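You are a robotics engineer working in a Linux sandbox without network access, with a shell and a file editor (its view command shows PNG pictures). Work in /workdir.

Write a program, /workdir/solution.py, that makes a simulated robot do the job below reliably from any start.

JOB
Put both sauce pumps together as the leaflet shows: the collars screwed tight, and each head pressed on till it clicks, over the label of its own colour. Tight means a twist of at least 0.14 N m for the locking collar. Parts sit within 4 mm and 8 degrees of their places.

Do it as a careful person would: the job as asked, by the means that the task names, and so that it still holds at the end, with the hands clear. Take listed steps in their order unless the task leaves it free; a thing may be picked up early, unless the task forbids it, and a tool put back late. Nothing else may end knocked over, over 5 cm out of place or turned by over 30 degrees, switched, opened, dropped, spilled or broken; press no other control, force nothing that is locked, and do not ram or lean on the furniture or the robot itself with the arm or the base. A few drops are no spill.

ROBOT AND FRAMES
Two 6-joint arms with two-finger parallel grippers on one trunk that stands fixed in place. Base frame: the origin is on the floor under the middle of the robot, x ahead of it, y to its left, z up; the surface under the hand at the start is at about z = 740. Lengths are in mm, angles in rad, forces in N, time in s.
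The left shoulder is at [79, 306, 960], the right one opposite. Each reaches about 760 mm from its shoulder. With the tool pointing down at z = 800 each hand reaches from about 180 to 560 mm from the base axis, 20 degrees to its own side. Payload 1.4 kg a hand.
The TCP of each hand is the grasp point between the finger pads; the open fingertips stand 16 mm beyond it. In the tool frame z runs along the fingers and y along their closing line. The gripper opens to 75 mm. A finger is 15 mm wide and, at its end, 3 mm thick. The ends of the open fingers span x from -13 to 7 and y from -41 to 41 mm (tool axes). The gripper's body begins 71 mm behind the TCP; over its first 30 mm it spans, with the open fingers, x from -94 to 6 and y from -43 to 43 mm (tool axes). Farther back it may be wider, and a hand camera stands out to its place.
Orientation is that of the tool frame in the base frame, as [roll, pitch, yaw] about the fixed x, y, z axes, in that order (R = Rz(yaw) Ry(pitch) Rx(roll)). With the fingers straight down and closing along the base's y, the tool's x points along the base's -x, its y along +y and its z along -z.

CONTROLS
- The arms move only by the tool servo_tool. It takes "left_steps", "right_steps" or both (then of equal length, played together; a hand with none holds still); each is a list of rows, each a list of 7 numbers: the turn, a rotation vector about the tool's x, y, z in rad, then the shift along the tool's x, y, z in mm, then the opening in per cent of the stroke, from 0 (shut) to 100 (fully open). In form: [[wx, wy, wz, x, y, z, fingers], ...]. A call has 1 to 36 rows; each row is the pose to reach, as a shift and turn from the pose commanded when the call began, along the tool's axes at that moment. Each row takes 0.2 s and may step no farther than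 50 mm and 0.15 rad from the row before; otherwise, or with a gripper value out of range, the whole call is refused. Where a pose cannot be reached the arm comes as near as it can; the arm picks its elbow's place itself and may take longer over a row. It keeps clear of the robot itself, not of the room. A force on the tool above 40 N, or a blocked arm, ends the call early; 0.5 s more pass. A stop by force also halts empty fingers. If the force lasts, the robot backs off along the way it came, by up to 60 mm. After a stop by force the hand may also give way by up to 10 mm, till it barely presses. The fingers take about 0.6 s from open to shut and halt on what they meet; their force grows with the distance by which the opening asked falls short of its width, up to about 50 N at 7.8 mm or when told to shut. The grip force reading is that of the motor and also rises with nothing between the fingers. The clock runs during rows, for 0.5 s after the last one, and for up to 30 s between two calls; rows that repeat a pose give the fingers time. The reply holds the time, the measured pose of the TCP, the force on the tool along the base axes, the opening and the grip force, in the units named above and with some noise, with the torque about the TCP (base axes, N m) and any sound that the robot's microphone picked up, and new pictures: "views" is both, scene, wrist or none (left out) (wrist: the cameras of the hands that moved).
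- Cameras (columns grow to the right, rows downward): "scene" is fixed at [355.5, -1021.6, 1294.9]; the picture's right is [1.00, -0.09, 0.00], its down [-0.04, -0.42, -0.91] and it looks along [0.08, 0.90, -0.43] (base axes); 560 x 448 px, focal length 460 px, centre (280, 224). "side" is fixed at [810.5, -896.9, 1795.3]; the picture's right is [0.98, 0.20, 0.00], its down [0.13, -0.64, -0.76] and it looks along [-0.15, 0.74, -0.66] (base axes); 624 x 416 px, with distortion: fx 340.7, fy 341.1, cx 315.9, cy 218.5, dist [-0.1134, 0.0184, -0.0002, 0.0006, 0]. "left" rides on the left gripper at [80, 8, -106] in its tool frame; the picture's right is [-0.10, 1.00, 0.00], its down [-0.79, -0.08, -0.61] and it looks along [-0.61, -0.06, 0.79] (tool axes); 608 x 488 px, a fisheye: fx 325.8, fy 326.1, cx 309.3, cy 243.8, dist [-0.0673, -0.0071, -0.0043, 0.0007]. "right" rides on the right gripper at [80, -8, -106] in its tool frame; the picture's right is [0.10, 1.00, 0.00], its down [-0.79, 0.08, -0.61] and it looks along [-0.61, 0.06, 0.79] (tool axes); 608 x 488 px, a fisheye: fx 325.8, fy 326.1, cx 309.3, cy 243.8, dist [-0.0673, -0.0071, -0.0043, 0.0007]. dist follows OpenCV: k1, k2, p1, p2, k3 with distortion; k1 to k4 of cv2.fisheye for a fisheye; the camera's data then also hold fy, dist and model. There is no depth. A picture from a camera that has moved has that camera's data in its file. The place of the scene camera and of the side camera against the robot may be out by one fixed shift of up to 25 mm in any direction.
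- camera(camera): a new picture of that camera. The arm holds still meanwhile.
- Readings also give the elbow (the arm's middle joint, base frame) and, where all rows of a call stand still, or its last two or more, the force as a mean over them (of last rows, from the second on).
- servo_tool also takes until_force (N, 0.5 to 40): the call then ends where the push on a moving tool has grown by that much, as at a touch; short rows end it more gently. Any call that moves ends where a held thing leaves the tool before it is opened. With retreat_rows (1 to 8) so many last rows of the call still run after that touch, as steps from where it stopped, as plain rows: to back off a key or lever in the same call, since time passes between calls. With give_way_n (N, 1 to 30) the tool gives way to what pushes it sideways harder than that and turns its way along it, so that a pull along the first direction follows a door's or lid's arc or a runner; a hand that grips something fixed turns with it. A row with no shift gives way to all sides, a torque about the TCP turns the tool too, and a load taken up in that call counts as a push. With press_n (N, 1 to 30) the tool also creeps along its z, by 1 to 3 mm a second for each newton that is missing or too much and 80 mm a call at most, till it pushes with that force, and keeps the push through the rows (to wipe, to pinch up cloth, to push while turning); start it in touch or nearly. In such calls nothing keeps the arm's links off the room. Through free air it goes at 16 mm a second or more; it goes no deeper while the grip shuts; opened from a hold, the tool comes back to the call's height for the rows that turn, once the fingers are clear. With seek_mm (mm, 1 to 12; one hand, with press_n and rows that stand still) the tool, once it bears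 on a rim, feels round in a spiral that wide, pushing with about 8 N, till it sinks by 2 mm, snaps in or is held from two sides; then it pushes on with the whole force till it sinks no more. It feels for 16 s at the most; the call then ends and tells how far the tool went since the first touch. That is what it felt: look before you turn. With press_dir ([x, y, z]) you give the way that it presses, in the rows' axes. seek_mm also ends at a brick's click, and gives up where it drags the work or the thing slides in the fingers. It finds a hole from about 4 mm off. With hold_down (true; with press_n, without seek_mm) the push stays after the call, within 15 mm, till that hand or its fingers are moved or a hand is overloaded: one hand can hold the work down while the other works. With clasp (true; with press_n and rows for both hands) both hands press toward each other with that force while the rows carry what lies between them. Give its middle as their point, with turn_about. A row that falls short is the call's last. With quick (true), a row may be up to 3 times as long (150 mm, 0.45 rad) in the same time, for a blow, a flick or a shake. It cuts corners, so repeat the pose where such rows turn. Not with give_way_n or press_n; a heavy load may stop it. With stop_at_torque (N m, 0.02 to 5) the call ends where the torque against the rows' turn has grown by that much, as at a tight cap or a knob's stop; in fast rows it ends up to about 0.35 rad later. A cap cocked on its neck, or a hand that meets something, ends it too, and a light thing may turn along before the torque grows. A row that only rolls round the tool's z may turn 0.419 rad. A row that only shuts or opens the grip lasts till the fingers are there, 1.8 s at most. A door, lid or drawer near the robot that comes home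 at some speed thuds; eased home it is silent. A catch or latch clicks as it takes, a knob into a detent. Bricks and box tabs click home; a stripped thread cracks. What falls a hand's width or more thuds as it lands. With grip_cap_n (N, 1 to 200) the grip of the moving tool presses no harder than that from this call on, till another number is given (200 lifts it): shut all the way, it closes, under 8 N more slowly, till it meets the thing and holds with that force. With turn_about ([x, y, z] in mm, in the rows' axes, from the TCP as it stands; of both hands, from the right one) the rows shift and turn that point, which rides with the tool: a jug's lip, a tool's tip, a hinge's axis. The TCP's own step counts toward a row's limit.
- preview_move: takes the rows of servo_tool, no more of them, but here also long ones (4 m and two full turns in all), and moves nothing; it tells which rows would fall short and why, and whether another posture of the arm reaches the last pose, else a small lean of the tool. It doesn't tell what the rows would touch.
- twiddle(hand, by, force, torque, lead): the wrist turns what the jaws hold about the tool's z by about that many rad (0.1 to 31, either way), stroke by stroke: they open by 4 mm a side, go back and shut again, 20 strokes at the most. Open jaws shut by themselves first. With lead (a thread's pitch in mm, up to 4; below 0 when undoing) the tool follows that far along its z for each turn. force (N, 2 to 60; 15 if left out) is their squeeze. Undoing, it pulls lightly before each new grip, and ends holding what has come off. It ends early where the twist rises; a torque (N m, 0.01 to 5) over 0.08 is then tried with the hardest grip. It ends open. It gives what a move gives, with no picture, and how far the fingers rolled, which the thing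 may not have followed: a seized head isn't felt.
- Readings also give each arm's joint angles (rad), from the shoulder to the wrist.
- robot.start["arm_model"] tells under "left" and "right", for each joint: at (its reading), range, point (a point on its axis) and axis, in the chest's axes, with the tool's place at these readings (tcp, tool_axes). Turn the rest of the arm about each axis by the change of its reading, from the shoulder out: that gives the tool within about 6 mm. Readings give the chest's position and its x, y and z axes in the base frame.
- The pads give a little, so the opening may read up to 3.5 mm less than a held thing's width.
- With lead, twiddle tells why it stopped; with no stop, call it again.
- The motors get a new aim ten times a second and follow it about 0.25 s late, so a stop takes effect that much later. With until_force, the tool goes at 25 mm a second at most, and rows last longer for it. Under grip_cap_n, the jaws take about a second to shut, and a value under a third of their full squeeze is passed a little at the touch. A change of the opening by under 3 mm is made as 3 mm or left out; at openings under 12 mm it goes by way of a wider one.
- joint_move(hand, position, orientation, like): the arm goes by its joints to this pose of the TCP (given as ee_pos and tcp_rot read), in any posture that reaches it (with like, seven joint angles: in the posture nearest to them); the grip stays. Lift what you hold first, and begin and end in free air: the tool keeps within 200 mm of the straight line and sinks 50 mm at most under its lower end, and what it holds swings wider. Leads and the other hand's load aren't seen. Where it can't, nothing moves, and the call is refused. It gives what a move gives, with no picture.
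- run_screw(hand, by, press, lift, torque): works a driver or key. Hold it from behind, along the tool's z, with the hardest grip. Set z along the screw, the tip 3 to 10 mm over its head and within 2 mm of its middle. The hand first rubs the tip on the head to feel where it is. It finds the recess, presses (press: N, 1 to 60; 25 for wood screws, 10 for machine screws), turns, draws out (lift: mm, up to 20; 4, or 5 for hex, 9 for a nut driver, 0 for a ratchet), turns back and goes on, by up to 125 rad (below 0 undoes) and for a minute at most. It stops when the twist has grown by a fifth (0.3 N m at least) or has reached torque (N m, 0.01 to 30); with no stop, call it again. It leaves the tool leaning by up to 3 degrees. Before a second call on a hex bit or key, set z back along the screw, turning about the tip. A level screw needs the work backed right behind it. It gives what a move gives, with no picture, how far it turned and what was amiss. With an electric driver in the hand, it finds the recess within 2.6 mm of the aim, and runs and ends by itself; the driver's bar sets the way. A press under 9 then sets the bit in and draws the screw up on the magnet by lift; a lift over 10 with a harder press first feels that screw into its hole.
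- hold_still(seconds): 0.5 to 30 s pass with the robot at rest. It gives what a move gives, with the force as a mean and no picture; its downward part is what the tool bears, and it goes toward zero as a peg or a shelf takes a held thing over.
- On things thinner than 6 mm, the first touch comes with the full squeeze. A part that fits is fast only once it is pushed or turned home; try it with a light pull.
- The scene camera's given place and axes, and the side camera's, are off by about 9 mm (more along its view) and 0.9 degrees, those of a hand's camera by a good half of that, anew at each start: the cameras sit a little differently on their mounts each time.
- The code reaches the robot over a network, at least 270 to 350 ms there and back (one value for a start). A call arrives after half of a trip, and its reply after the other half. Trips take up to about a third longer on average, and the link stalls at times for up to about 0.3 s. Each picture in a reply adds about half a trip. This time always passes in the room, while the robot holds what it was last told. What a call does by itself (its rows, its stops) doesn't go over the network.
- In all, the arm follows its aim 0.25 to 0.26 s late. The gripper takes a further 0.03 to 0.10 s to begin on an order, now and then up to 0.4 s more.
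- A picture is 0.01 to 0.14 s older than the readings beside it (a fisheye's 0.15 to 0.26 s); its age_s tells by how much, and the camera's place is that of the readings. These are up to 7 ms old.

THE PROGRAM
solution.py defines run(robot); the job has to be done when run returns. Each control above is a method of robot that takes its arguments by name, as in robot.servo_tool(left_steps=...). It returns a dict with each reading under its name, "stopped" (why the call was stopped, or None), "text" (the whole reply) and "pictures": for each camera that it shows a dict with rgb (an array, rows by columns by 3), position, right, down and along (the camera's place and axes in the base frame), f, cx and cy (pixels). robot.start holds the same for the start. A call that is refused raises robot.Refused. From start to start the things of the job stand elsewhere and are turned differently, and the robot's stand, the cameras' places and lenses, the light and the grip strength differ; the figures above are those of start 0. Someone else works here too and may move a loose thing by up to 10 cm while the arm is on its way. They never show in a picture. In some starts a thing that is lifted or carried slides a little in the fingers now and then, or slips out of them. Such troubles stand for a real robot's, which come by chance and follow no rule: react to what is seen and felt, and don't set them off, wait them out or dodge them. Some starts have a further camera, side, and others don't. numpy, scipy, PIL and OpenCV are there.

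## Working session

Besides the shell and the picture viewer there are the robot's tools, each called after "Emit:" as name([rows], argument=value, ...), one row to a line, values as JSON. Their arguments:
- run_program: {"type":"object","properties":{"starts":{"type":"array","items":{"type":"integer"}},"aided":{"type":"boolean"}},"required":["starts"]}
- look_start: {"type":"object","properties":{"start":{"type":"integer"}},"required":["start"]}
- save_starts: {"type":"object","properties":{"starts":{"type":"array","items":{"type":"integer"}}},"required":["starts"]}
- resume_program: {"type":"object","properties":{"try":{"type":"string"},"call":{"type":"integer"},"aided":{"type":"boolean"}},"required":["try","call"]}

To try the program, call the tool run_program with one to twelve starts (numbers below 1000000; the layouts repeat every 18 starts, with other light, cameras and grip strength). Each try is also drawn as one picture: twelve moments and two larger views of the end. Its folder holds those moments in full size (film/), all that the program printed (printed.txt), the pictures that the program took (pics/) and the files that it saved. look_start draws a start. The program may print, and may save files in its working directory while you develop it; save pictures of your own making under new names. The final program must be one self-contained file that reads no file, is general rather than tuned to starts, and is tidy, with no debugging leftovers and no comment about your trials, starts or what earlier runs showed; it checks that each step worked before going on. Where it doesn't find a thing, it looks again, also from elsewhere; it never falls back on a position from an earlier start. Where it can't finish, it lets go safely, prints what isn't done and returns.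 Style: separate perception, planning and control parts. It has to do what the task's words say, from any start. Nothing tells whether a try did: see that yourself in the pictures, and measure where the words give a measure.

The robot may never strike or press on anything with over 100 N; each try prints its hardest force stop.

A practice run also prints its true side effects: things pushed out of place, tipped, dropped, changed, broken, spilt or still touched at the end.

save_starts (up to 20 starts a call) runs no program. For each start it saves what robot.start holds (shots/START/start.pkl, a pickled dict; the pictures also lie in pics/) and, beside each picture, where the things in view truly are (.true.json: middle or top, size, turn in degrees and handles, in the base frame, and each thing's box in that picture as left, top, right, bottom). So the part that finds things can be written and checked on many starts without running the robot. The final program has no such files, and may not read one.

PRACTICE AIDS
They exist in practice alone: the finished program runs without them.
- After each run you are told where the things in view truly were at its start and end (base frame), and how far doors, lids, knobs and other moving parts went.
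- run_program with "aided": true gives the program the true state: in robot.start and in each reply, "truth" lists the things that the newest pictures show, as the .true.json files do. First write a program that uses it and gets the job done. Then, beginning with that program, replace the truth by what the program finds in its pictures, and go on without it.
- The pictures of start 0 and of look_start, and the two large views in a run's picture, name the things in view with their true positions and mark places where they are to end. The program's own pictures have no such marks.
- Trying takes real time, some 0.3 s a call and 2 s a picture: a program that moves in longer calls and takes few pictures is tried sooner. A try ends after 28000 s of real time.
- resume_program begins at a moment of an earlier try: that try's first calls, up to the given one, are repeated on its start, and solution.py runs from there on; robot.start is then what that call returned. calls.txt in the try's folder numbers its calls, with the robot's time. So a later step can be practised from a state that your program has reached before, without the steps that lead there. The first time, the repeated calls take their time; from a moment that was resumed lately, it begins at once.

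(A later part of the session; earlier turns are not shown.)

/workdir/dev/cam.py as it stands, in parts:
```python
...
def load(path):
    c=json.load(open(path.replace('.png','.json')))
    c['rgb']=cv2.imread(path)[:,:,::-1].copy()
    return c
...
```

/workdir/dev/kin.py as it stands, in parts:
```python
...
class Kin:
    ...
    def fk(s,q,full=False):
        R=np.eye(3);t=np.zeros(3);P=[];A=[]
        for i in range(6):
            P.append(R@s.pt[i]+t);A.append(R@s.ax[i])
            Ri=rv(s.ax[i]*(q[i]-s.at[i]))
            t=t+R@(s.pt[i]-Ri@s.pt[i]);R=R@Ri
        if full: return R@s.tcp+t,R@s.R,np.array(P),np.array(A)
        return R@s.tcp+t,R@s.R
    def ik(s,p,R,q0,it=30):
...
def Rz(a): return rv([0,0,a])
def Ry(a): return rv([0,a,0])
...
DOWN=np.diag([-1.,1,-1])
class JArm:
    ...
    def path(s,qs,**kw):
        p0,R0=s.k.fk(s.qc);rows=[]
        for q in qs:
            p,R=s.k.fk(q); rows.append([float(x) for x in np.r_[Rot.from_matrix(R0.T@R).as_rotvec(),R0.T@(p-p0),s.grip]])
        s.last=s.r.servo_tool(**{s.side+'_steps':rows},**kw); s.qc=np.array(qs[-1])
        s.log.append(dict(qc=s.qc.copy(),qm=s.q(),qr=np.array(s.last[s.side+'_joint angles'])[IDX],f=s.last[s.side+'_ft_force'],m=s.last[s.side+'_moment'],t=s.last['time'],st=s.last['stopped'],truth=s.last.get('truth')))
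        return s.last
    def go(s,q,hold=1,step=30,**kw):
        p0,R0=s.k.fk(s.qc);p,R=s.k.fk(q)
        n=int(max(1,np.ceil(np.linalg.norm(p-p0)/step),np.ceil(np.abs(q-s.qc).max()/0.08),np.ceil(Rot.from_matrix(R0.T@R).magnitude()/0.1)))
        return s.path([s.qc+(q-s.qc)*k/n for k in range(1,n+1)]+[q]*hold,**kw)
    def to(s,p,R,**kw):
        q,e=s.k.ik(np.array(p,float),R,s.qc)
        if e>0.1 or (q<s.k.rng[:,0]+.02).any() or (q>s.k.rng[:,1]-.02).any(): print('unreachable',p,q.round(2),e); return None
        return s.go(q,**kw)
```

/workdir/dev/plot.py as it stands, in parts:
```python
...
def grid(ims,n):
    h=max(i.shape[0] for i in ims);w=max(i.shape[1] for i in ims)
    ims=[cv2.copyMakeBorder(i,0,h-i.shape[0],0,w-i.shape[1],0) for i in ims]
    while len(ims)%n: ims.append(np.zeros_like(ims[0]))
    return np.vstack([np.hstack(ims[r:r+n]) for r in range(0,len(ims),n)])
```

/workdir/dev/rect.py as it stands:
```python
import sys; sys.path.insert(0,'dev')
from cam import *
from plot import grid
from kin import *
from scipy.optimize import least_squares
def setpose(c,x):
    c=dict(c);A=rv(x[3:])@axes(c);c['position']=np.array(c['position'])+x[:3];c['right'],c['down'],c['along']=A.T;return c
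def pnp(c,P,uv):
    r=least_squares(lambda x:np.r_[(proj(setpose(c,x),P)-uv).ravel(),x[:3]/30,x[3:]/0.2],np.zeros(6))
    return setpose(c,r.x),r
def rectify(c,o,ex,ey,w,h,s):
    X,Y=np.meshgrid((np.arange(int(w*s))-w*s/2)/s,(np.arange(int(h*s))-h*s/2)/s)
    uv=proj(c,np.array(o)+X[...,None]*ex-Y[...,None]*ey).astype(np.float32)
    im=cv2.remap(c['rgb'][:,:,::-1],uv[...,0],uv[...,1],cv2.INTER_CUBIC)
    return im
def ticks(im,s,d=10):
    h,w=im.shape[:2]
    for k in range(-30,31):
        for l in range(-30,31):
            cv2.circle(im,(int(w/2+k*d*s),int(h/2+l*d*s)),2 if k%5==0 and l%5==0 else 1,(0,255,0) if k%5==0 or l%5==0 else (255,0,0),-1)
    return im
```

View /workdir/v/a.png

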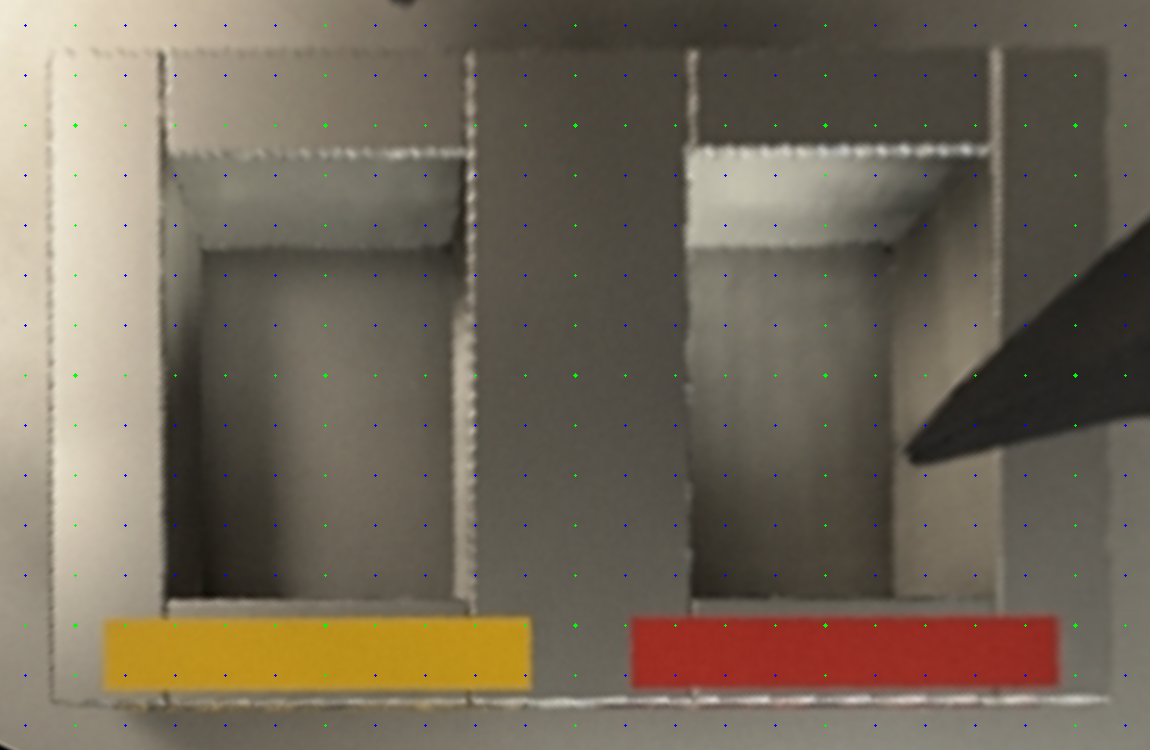

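```bash
cd /workdir; cat runs/007_start0/pics/074_right.json; echo; python3 - <<'E'
import pickle
a,b=pickle.load(open('runs/007_start0/log.pkl','rb'))
for l in b:
    if l['truth']: 
        print(l['t'],type(l['truth']),len(l['truth']))
        x=l
print(x['truth'])
E
```

```text
{"position": [287.1, -66.5, 999.5], "right": [-0.5726, 0.8196, 0.0207], "down": [0.6547, 0.442, 0.6133], "along": [0.4933, 0.3648, -0.7897], "f": 325.8, "cx": 309.3, "cy": 243.8, "fy": 326.1, "dist": [-0.0673, -0.0071, -0.0043, 0.0007], "model": "fisheye", "age_s": 0.196}
103.9 <class 'list'> 16
105.8 <class 'list'> 16
107.3 <class 'list'> 16
110.3 <class 'list'> 16
112.2 <class 'list'> 16
113.7 <class 'list'> 16
117.2 <class 'list'> 16
119.0 <class 'list'> 16
120.6 <class 'list'> 16
123.7 <class 'list'> 16
125.7 <class 'list'> 16
127.4 <class 'list'> 16
131.5 <class 'list'> 16
133.3 <class 'list'> 16
134.9 <class 'list'> 16
137.7 <class 'list'> 16
139.7 <class 'list'> 16
141.5 <class 'list'> 16
144.5 <class 'list'> 16
146.5 <class 'list'> 16
148.3 <class 'list'> 16
151.9 <class 'list'> 16
153.9 <class 'list'> 16
156.2 <class 'list'> 16
159.8 <class 'list'> 16
163.8 <class 'list'> 16
[{'name': 'sauce pump stand', 'centre': [361.0, -27.0, 765.0], 'size': [210.0, 130.0, 50.0], 'yaw': -18.0, 'tilt': 0, 'foot_top_z': [740.0, 790.0]}, {'name': 'sauce jar', 'centre': [498.0, 384.0, 796.0], 'size': [58.0, 86.0, 105.0], 'yaw': -98.0, 'tilt': 0, 'foot_top_z': [744.0, 849.0]}, {'name': 'jar lid', 'centre': [350.0, 403.0, 754.0], 'size': [58.0, 86.0, 21.0], 'yaw': -98.0, 'tilt': 0, 'foot_top_z': [744.0, 765.0]}, {'name': 'pump barrel', 'centre': [502.0, 300.0, 799.0], 'size': [36.0, 36.0, 110.0], 'yaw': -98.0, 'tilt': 0, 'foot_top_z': [744.0, 854.0]}, {'name': 'pump spring', 'centre': [453.0, 233.0, 774.0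], 'size': [18.0, 18.0, 60.0], 'yaw': -98.0, 'tilt': 0, 'foot_top_z': [744.0, 804.0]}, {'name': 'pump piston', 'centre': [408.0, 313.0, 788.0], 'size': [19.0, 19.0, 88.0], 'yaw': -98.0, 'tilt': 0, 'foot_top_z': [744.0, 832.0]}, {'name': 'sauce jar', 'centre': [506.0, -378.0, 796.0], 'size': [58.0, 86.0, 105.0], 'yaw': 88.0, 'tilt': 0, 'foot_top_z': [744.0, 849.0]}, {'name': 'jar lid', 'centre': [336.0, -351.0, 754.0], 'size': [58.0, 86.0, 21.0], 'yaw': 16.0, 'tilt': 0, 'foot_top_z': [744.0, 765.0]}, {'name': 'pump barrel', 'centre': [299.0, -495.0, 795.0], 'size': [36.0, 36.0, 110.0], 'yaw': 175.0, 'tilt': 0, 'foot_top_z': [740.0, 850.0]}, {'name': 'pump spring', 'centre': [463.0, -240.0, 774.0], 'size': [18.0, 18.0, 60.0], 'yaw': -90.0, 'tilt': 0, 'foot_top_z': [744.0, 804.0]}, {'name': 'pump piston', 'centre': [408.0, -313.0, 788.0], 'size': [19.0, 19.0, 88.0], 'yaw': -90.0, 'tilt': 0, 'foot_top_z': [744.0, 832.0]}, {'name': 'locking collar', 'centre': [364.0, 250.0, 752.0], 'size': [37.0, 37.0, 16.0], 'yaw': -8.0, 'tilt': 0, 'foot_top_z': [744.0, 760.0]}, {'name': 'yellow pump head', 'centre': [384.0, -502.0, 754.0], 'size': [30.0, 74.0, 28.0], 'yaw': 60.0, 'tilt': 0, 'foot_top_z': [740.0, 768.0]}, {'name': 'locking collar', 'centre': [373.0, -245.0, 752.0], 'size': [37.0, 37.0, 16.0], 'yaw': 0.0, 'tilt': 0, 'foot_top_z': [744.0, 760.0]}, {'name': 'red pump head', 'centre': [295.0, 310.0, 758.0], 'size': [30.0, 74.0, 28.0], 'yaw': -98.0, 'tilt': 0, 'foot_top_z': [744.0, 772.0]}, {'name': 'left sauce pump tray', 'centre': [405.0, 326.0, 749.0], 'size': [265.0, 325.0, 18.0], 'yaw': -98.0, 'tilt': 0, 'foot_top_z': [740.0, 758.0]}]
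```

```bash
cd /workdir; cat dev/kin.py > solution.py; cat >> solution.py <<'E'
import pickle
def run(robot):
    T={t['name']+('L' if t['centre'][1]>robot.start['truth'][0]['centre'][1] else 'R'):np.array(t['centre']) for t in robot.start['truth']}
    print(T)
    S=[t for t in robot.start['truth'] if t['name']=='sauce pump stand'][0]['centre']
    logs={}
    rng=np.random.default_rng(1)
    arms={s:JArm(robot,s) for s in ('left','right')}
    for side,sg in (('right',-1),('left',1)): arms[side].to([260,450*sg,1000],Rz(sg*0.6)@DOWN)
    for side,sg in (('left',1),('right',-1)):
        a=arms[side]; n=0; pics=[]
        while n<36:
            tgt=np.array(S)+[0,0,20] if n<22 else np.array([S[0]+20,S[1]+sg*320,750])
            az0=np.arctan2(tgt[1]-300*sg,tgt[0]-60)
            az=az0+rng.uniform(-1.5,1.5); pit=rng.uniform(-0.3,0.8); dist=rng.uniform(230,400)
            R=Rz(az)@Ry(-pit)@DOWN
            d=R@np.array([-0.42,0,0.9]); p=tgt-d*dist-R@np.array([80,0,-106])
            q,e=a.k.ik(p,R,a.qc)
            if e>0.1 or (q<a.k.rng[:,0]+.1).any() or (q>a.k.rng[:,1]-.1).any() or q[2]<0.6 or p[2]<(870 if n<22 else 900) or p[0]<200: continue
            mid=[a.k.fk(a.qc+(q-a.qc)*t)[0] for t in np.linspace(0,1,9)]
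            if min(m[2] for m in mid)<865 or np.abs(q-a.qc).max()>1.8: continue
            a.go(q,hold=3,views='wrist'); n+=1
            pics.append((a.log[-1],a.last['pictures'][side]))
            if n==10:
                for s in (1,2,3,2,1,0,-1,-2,-1,0):
                    a.go(q+s*np.array([0.014,0.026,-0.024,0.027,0.026,0.026]),hold=3,views='wrist')
                    pics.append((a.log[-1],a.last['pictures'][side]))
        a.to([300,400*sg,1000],Rz(sg*0.6)@DOWN)
        logs[side]=pics
    pickle.dump(logs,open('log.pkl','wb'))
E
```

```text
(no output)
```

Emit:
run_program(starts=[0,4,15], aided=true)

```text
start 0: the program ran to its end; ended at 339 s after 96 calls; force stops 0; side effects: none; picture: runs/008_start0/film.png
truly, at the start (base frame, mm): sauce pump stand middle [361.0, -27.0, 765.0], turned -18.0 degrees; sauce jar middle [498.0, 384.0, 796.0], turned -98.0 degrees; jar lid middle [350.0, 403.0, 754.0], turned -98.0 degrees; pump barrel middle [502.0, 300.0, 799.0], turned -98.0 degrees; pump spring middle [453.0, 233.0, 774.0], turned -98.0 degrees; pump piston middle [408.0, 313.0, 788.0], turned -98.0 degrees; sauce jar middle [506.0, -378.0, 796.0], turned 88.0 degrees; jar lid middle [336.0, -351.0, 754.0], turned 16.0 degrees; pump barrel middle [299.0, -495.0, 795.0], turned 175.0 degrees; pump spring middle [463.0, -240.0, 774.0], turned -90.0 degrees; pump piston middle [408.0, -313.0, 788.0], turned -90.0 degrees; locking collar middle [364.0, 250.0, 752.0], turned -8.0 degrees; yellow pump head middle [384.0, -502.0, 754.0], turned 60.0 degrees; locking collar middle [373.0, -245.0, 752.0], turned 0.0 degrees; red pump head middle [295.0, 310.0, 758.0], turned -98.0 degrees; left sauce pump tray middle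 [405.0, 326.0, 749.0], turned -98.0 degrees
truly, at the end (base frame, mm): sauce pump stand middle [361.0, -27.0, 765.0], turned -18.0 degrees; sauce jar middle [498.0, 384.0, 796.0], turned -98.0 degrees; jar lid middle [350.0, 403.0, 754.0], turned -98.0 degrees; pump barrel middle [502.0, 300.0, 799.0], turned -98.0 degrees; pump spring middle [453.0, 233.0, 774.0], turned -98.0 degrees; pump piston middle [408.0, 313.0, 788.0], turned -98.0 degrees; sauce jar middle [506.0, -378.0, 796.0], turned 88.0 degrees; jar lid middle [336.0, -351.0, 754.0], turned 16.0 degrees; pump barrel middle [299.0, -495.0, 795.0], turned 175.0 degrees; pump spring middle [463.0, -240.0, 774.0], turned -90.0 degrees; pump piston middle [408.0, -313.0, 788.0], turned -90.0 degrees; locking collar middle [364.0, 250.0, 752.0], turned -8.0 degrees; yellow pump head middle [384.0, -502.0, 754.0], turned 60.0 degrees; locking collar middle [373.0, -245.0, 752.0], turned 0.0 degrees; red pump head middle [295.0, 310.0, 758.0], turned -98.0 degrees; right sauce pump tray middle [403.0, -325.0, 749.0], turned -90.0 degrees
{'sauce pump standR': array([361., -27., 765.]), 'sauce jarL': array([498., 384., 796.]), 'jar lidL': array([350., 403., 754.]), 'pump barrelL': array([502., 300., 799.]), 'pump springL': array([453., 233., 774.]), 'pump pistonL': array([408., 313., 788.]), 'sauce jarR': array([ 506., -378.,  796.]), 'jar lidR': array([ 336., -351.,  754.]), 'pump barrelR': array([ 299., -495.,  795.]), 'pump springR': array([ 463., -240.,  774.]), 'pump pistonR': array([ 408., -313.,  788.]), 'locking collarL': array([364., 250., 752.]), 'yellow pump headR': array([ 384., -502.,  754.]), 'locking collarR': array([ 373., -245.,  752.]), 'red pump headL': array([295., 310., 758.]), 'left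 sauce pump trayL': array([405., 326., 749.])}

start 4: the program ran to its end; ended at 337 s after 96 calls; force stops 0; side effects: none; picture: runs/008_start4/film.png
truly, at the start (base frame, mm): sauce pump stand middle [352.0, 39.0, 765.0], turned 137.0 degrees; sauce jar middle [487.0, 442.0, 796.0], turned -91.0 degrees; jar lid middle [337.0, 445.0, 754.0], turned -91.0 degrees; pump barrel middle [500.0, 360.0, 799.0], turned -91.0 degrees; pump spring middle [459.0, 288.0, 774.0], turned -91.0 degrees; pump piston middle [405.0, 362.0, 788.0], turned -91.0 degrees; sauce jar middle [455.0, -343.0, 796.0], turned 98.0 degrees; jar lid middle [338.0, -345.0, 754.0], turned -90.0 degrees; pump barrel middle [503.0, -263.0, 799.0], turned -90.0 degrees; pump spring middle [463.0, -190.0, 774.0], turned -90.0 degrees; pump piston middle [408.0, -263.0, 788.0], turned -90.0 degrees; locking collar middle [369.0, 294.0, 752.0], turned -1.0 degrees; yellow pump head middle [287.0, -442.0, 754.0], turned -85.0 degrees; locking collar middle [373.0, -195.0, 752.0], turned 0.0 degrees; red pump head middle [293.0, 346.0, 758.0], turned -91.0 degrees; right sauce pump tray middle [403.0, -275.0, 749.0], turned -90.0 degrees
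truly, at the end (base frame, mm): sauce pump stand middle [352.0, 39.0, 765.0], turned 137.0 degrees; sauce jar middle [487.0, 442.0, 796.0], turned -91.0 degrees; jar lid middle [337.0, 445.0, 754.0], turned -91.0 degrees; pump barrel middle [500.0, 360.0, 799.0], turned -91.0 degrees; pump spring middle [459.0, 288.0, 774.0], turned -91.0 degrees; pump piston middle [405.0, 362.0, 788.0], turned -91.0 degrees; sauce jar middle [455.0, -343.0, 796.0], turned 98.0 degrees; jar lid middle [338.0, -345.0, 754.0], turned -90.0 degrees; pump barrel middle [503.0, -263.0, 799.0], turned -90.0 degrees; pump spring middle [463.0, -190.0, 774.0], turned -90.0 degrees; pump piston middle [408.0, -263.0, 788.0], turned -90.0 degrees; locking collar middle [369.0, 294.0, 752.0], turned -1.0 degrees; yellow pump head middle [287.0, -442.0, 754.0], turned -85.0 degrees; locking collar middle [373.0, -195.0, 752.0], turned 0.0 degrees; red pump head middle [293.0, 346.0, 758.0], turned -91.0 degrees; left sauce pump tray middle [401.0, 374.0, 749.0], turned -91.0 degrees
{'sauce pump standR': array([352.,  39., 765.]), 'sauce jarL': array([487., 442., 796.]), 'jar lidL': array([337., 445., 754.]), 'pump barrelL': array([500., 360., 799.]), 'pump springL': array([459., 288., 774.]), 'pump pistonL': array([405., 362., 788.]), 'sauce jarR': array([ 455., -343.,  796.]), 'jar lidR': array([ 338., -345.,  754.]), 'pump barrelR': array([ 503., -263.,  799.]), 'pump springR': array([ 463., -190.,  774.]), 'pump pistonR': array([ 408., -263.,  788.]), 'locking collarL': array([369., 294., 752.]), 'yellow pump headR': array([ 287., -442.,  754.]), 'locking collarR': array([ 373., -195.,  752.]), 'red pump headL': array([293., 346., 758.]), 'right sauce pump trayR': array([ 403., -275.,  749.])}

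start 15: the program ran to its end; ended at 344 s after 96 calls; force stops 0; side effects: none; picture: runs/008_start15/film.png
truly, at the start (base frame, mm): sauce pump stand middle [335.0, 7.0, 765.0], turned -167.0 degrees; sauce jar middle [519.0, 427.0, 796.0], turned -97.0 degrees; jar lid middle [370.0, 445.0, 754.0], turned -97.0 degrees; pump barrel middle [525.0, 344.0, 799.0], turned -97.0 degrees; pump spring middle [476.0, 276.0, 774.0], turned -97.0 degrees; pump piston middle [430.0, 355.0, 788.0], turned -97.0 degrees; sauce jar middle [460.0, -347.0, 796.0], turned -148.0 degrees; jar lid middle [338.0, -345.0, 754.0], turned -90.0 degrees; pump barrel middle [368.0, -439.0, 795.0], turned -11.0 degrees; pump spring middle [463.0, -190.0, 774.0], turned -90.0 degrees; pump piston middle [408.0, -263.0, 788.0], turned -90.0 degrees; locking collar middle [388.0, 292.0, 752.0], turned -7.0 degrees; yellow pump head middle [278.0, -285.0, 758.0], turned -90.0 degrees; locking collar middle [373.0, -195.0, 752.0], turned 0.0 degrees; red pump head middle [317.0, 350.0, 758.0], turned -97.0 degrees; right sauce pump tray middle [403.0, -275.0, 749.0], turned -90.0 degrees
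truly, at the end (base frame, mm): sauce pump stand middle [335.0, 7.0, 765.0], turned -167.0 degrees; sauce jar middle [519.0, 427.0, 796.0], turned -97.0 degrees; jar lid middle [370.0, 445.0, 754.0], turned -97.0 degrees; pump barrel middle [525.0, 344.0, 799.0], turned -97.0 degrees; pump spring middle [476.0, 276.0, 774.0], turned -97.0 degrees; pump piston middle [430.0, 355.0, 788.0], turned -97.0 degrees; sauce jar middle [460.0, -347.0, 796.0], turned -148.0 degrees; jar lid middle [338.0, -345.0, 754.0], turned -90.0 degrees; pump barrel middle [368.0, -439.0, 795.0], turned -11.0 degrees; pump spring middle [463.0, -190.0, 774.0], turned -90.0 degrees; pump piston middle [408.0, -263.0, 788.0], turned -90.0 degrees; locking collar middle [388.0, 292.0, 752.0], turned -7.0 degrees; yellow pump head middle [278.0, -285.0, 758.0], turned -90.0 degrees; locking collar middle [373.0, -195.0, 752.0], turned 0.0 degrees; red pump head middle [317.0, 350.0, 758.0], turned -97.0 degrees; left sauce pump tray middle [427.0, 368.0, 749.0], turned -97.0 degrees
{'sauce pump standR': array([335.,   7., 765.]), 'sauce jarL': array([519., 427., 796.]), 'jar lidL': array([370., 445., 754.]), 'pump barrelL': array([525., 344., 799.]), 'pump springL': array([476., 276., 774.]), 'pump pistonL': array([430., 355., 788.]), 'sauce jarR': array([ 460., -347.,  796.]), 'jar lidR': array([ 338., -345.,  754.]), 'pump barrelR': array([ 368., -439.,  795.]), 'pump springR': array([ 463., -190.,  774.]), 'pump pistonR': array([ 408., -263.,  788.]), 'locking collarL': array([388., 292., 752.]), 'yellow pump headR': array([ 278., -285.,  758.]), 'locking collarR': array([ 373., -195.,  752.]), 'red pump headL': array([317., 350., 758.]), 'right sauce pump trayR': array([ 403., -275.,  749.])}
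```

```bash
cd /workdir; python3 - <<'E'
import sys; sys.path.insert(0,'dev')
from rect import *
def crop(x,b,s):
    im=cv2.imread('runs/007_start0/pics/'+x+'.png')[b[1]:b[3],b[0]:b[2]]; im=cv2.resize(im,None,fx=s,fy=s,interpolation=cv2.INTER_CUBIC)
    im=(255*(im/255.)**0.5).astype(np.uint8)
    for u in range(b[0],b[2],20): cv2.putText(im,str(u),(int((u-b[0])*s),10),0,0.35,(0,255,0)); cv2.line(im,(int((u-b[0]+.5)*s),10),(int((u-b[0]+.5)*s),16),(0,255,0))
    for u in range(b[1],b[3],20): cv2.putText(im,str(u),(0,int((u-b[1])*s)),0,0.35,(0,255,0)); cv2.line(im,(20,int((u-b[1]+.5)*s)),(26,int((u-b[1]+.5)*s)),(0,255,0))
    return im
cv2.imwrite(f'v/a.jpg',grid([crop(x,(220,180,420,420),3) for x in '092_right 094_right 099_right'.split()],3),[1,92])
E
```

```text
(no output)
```

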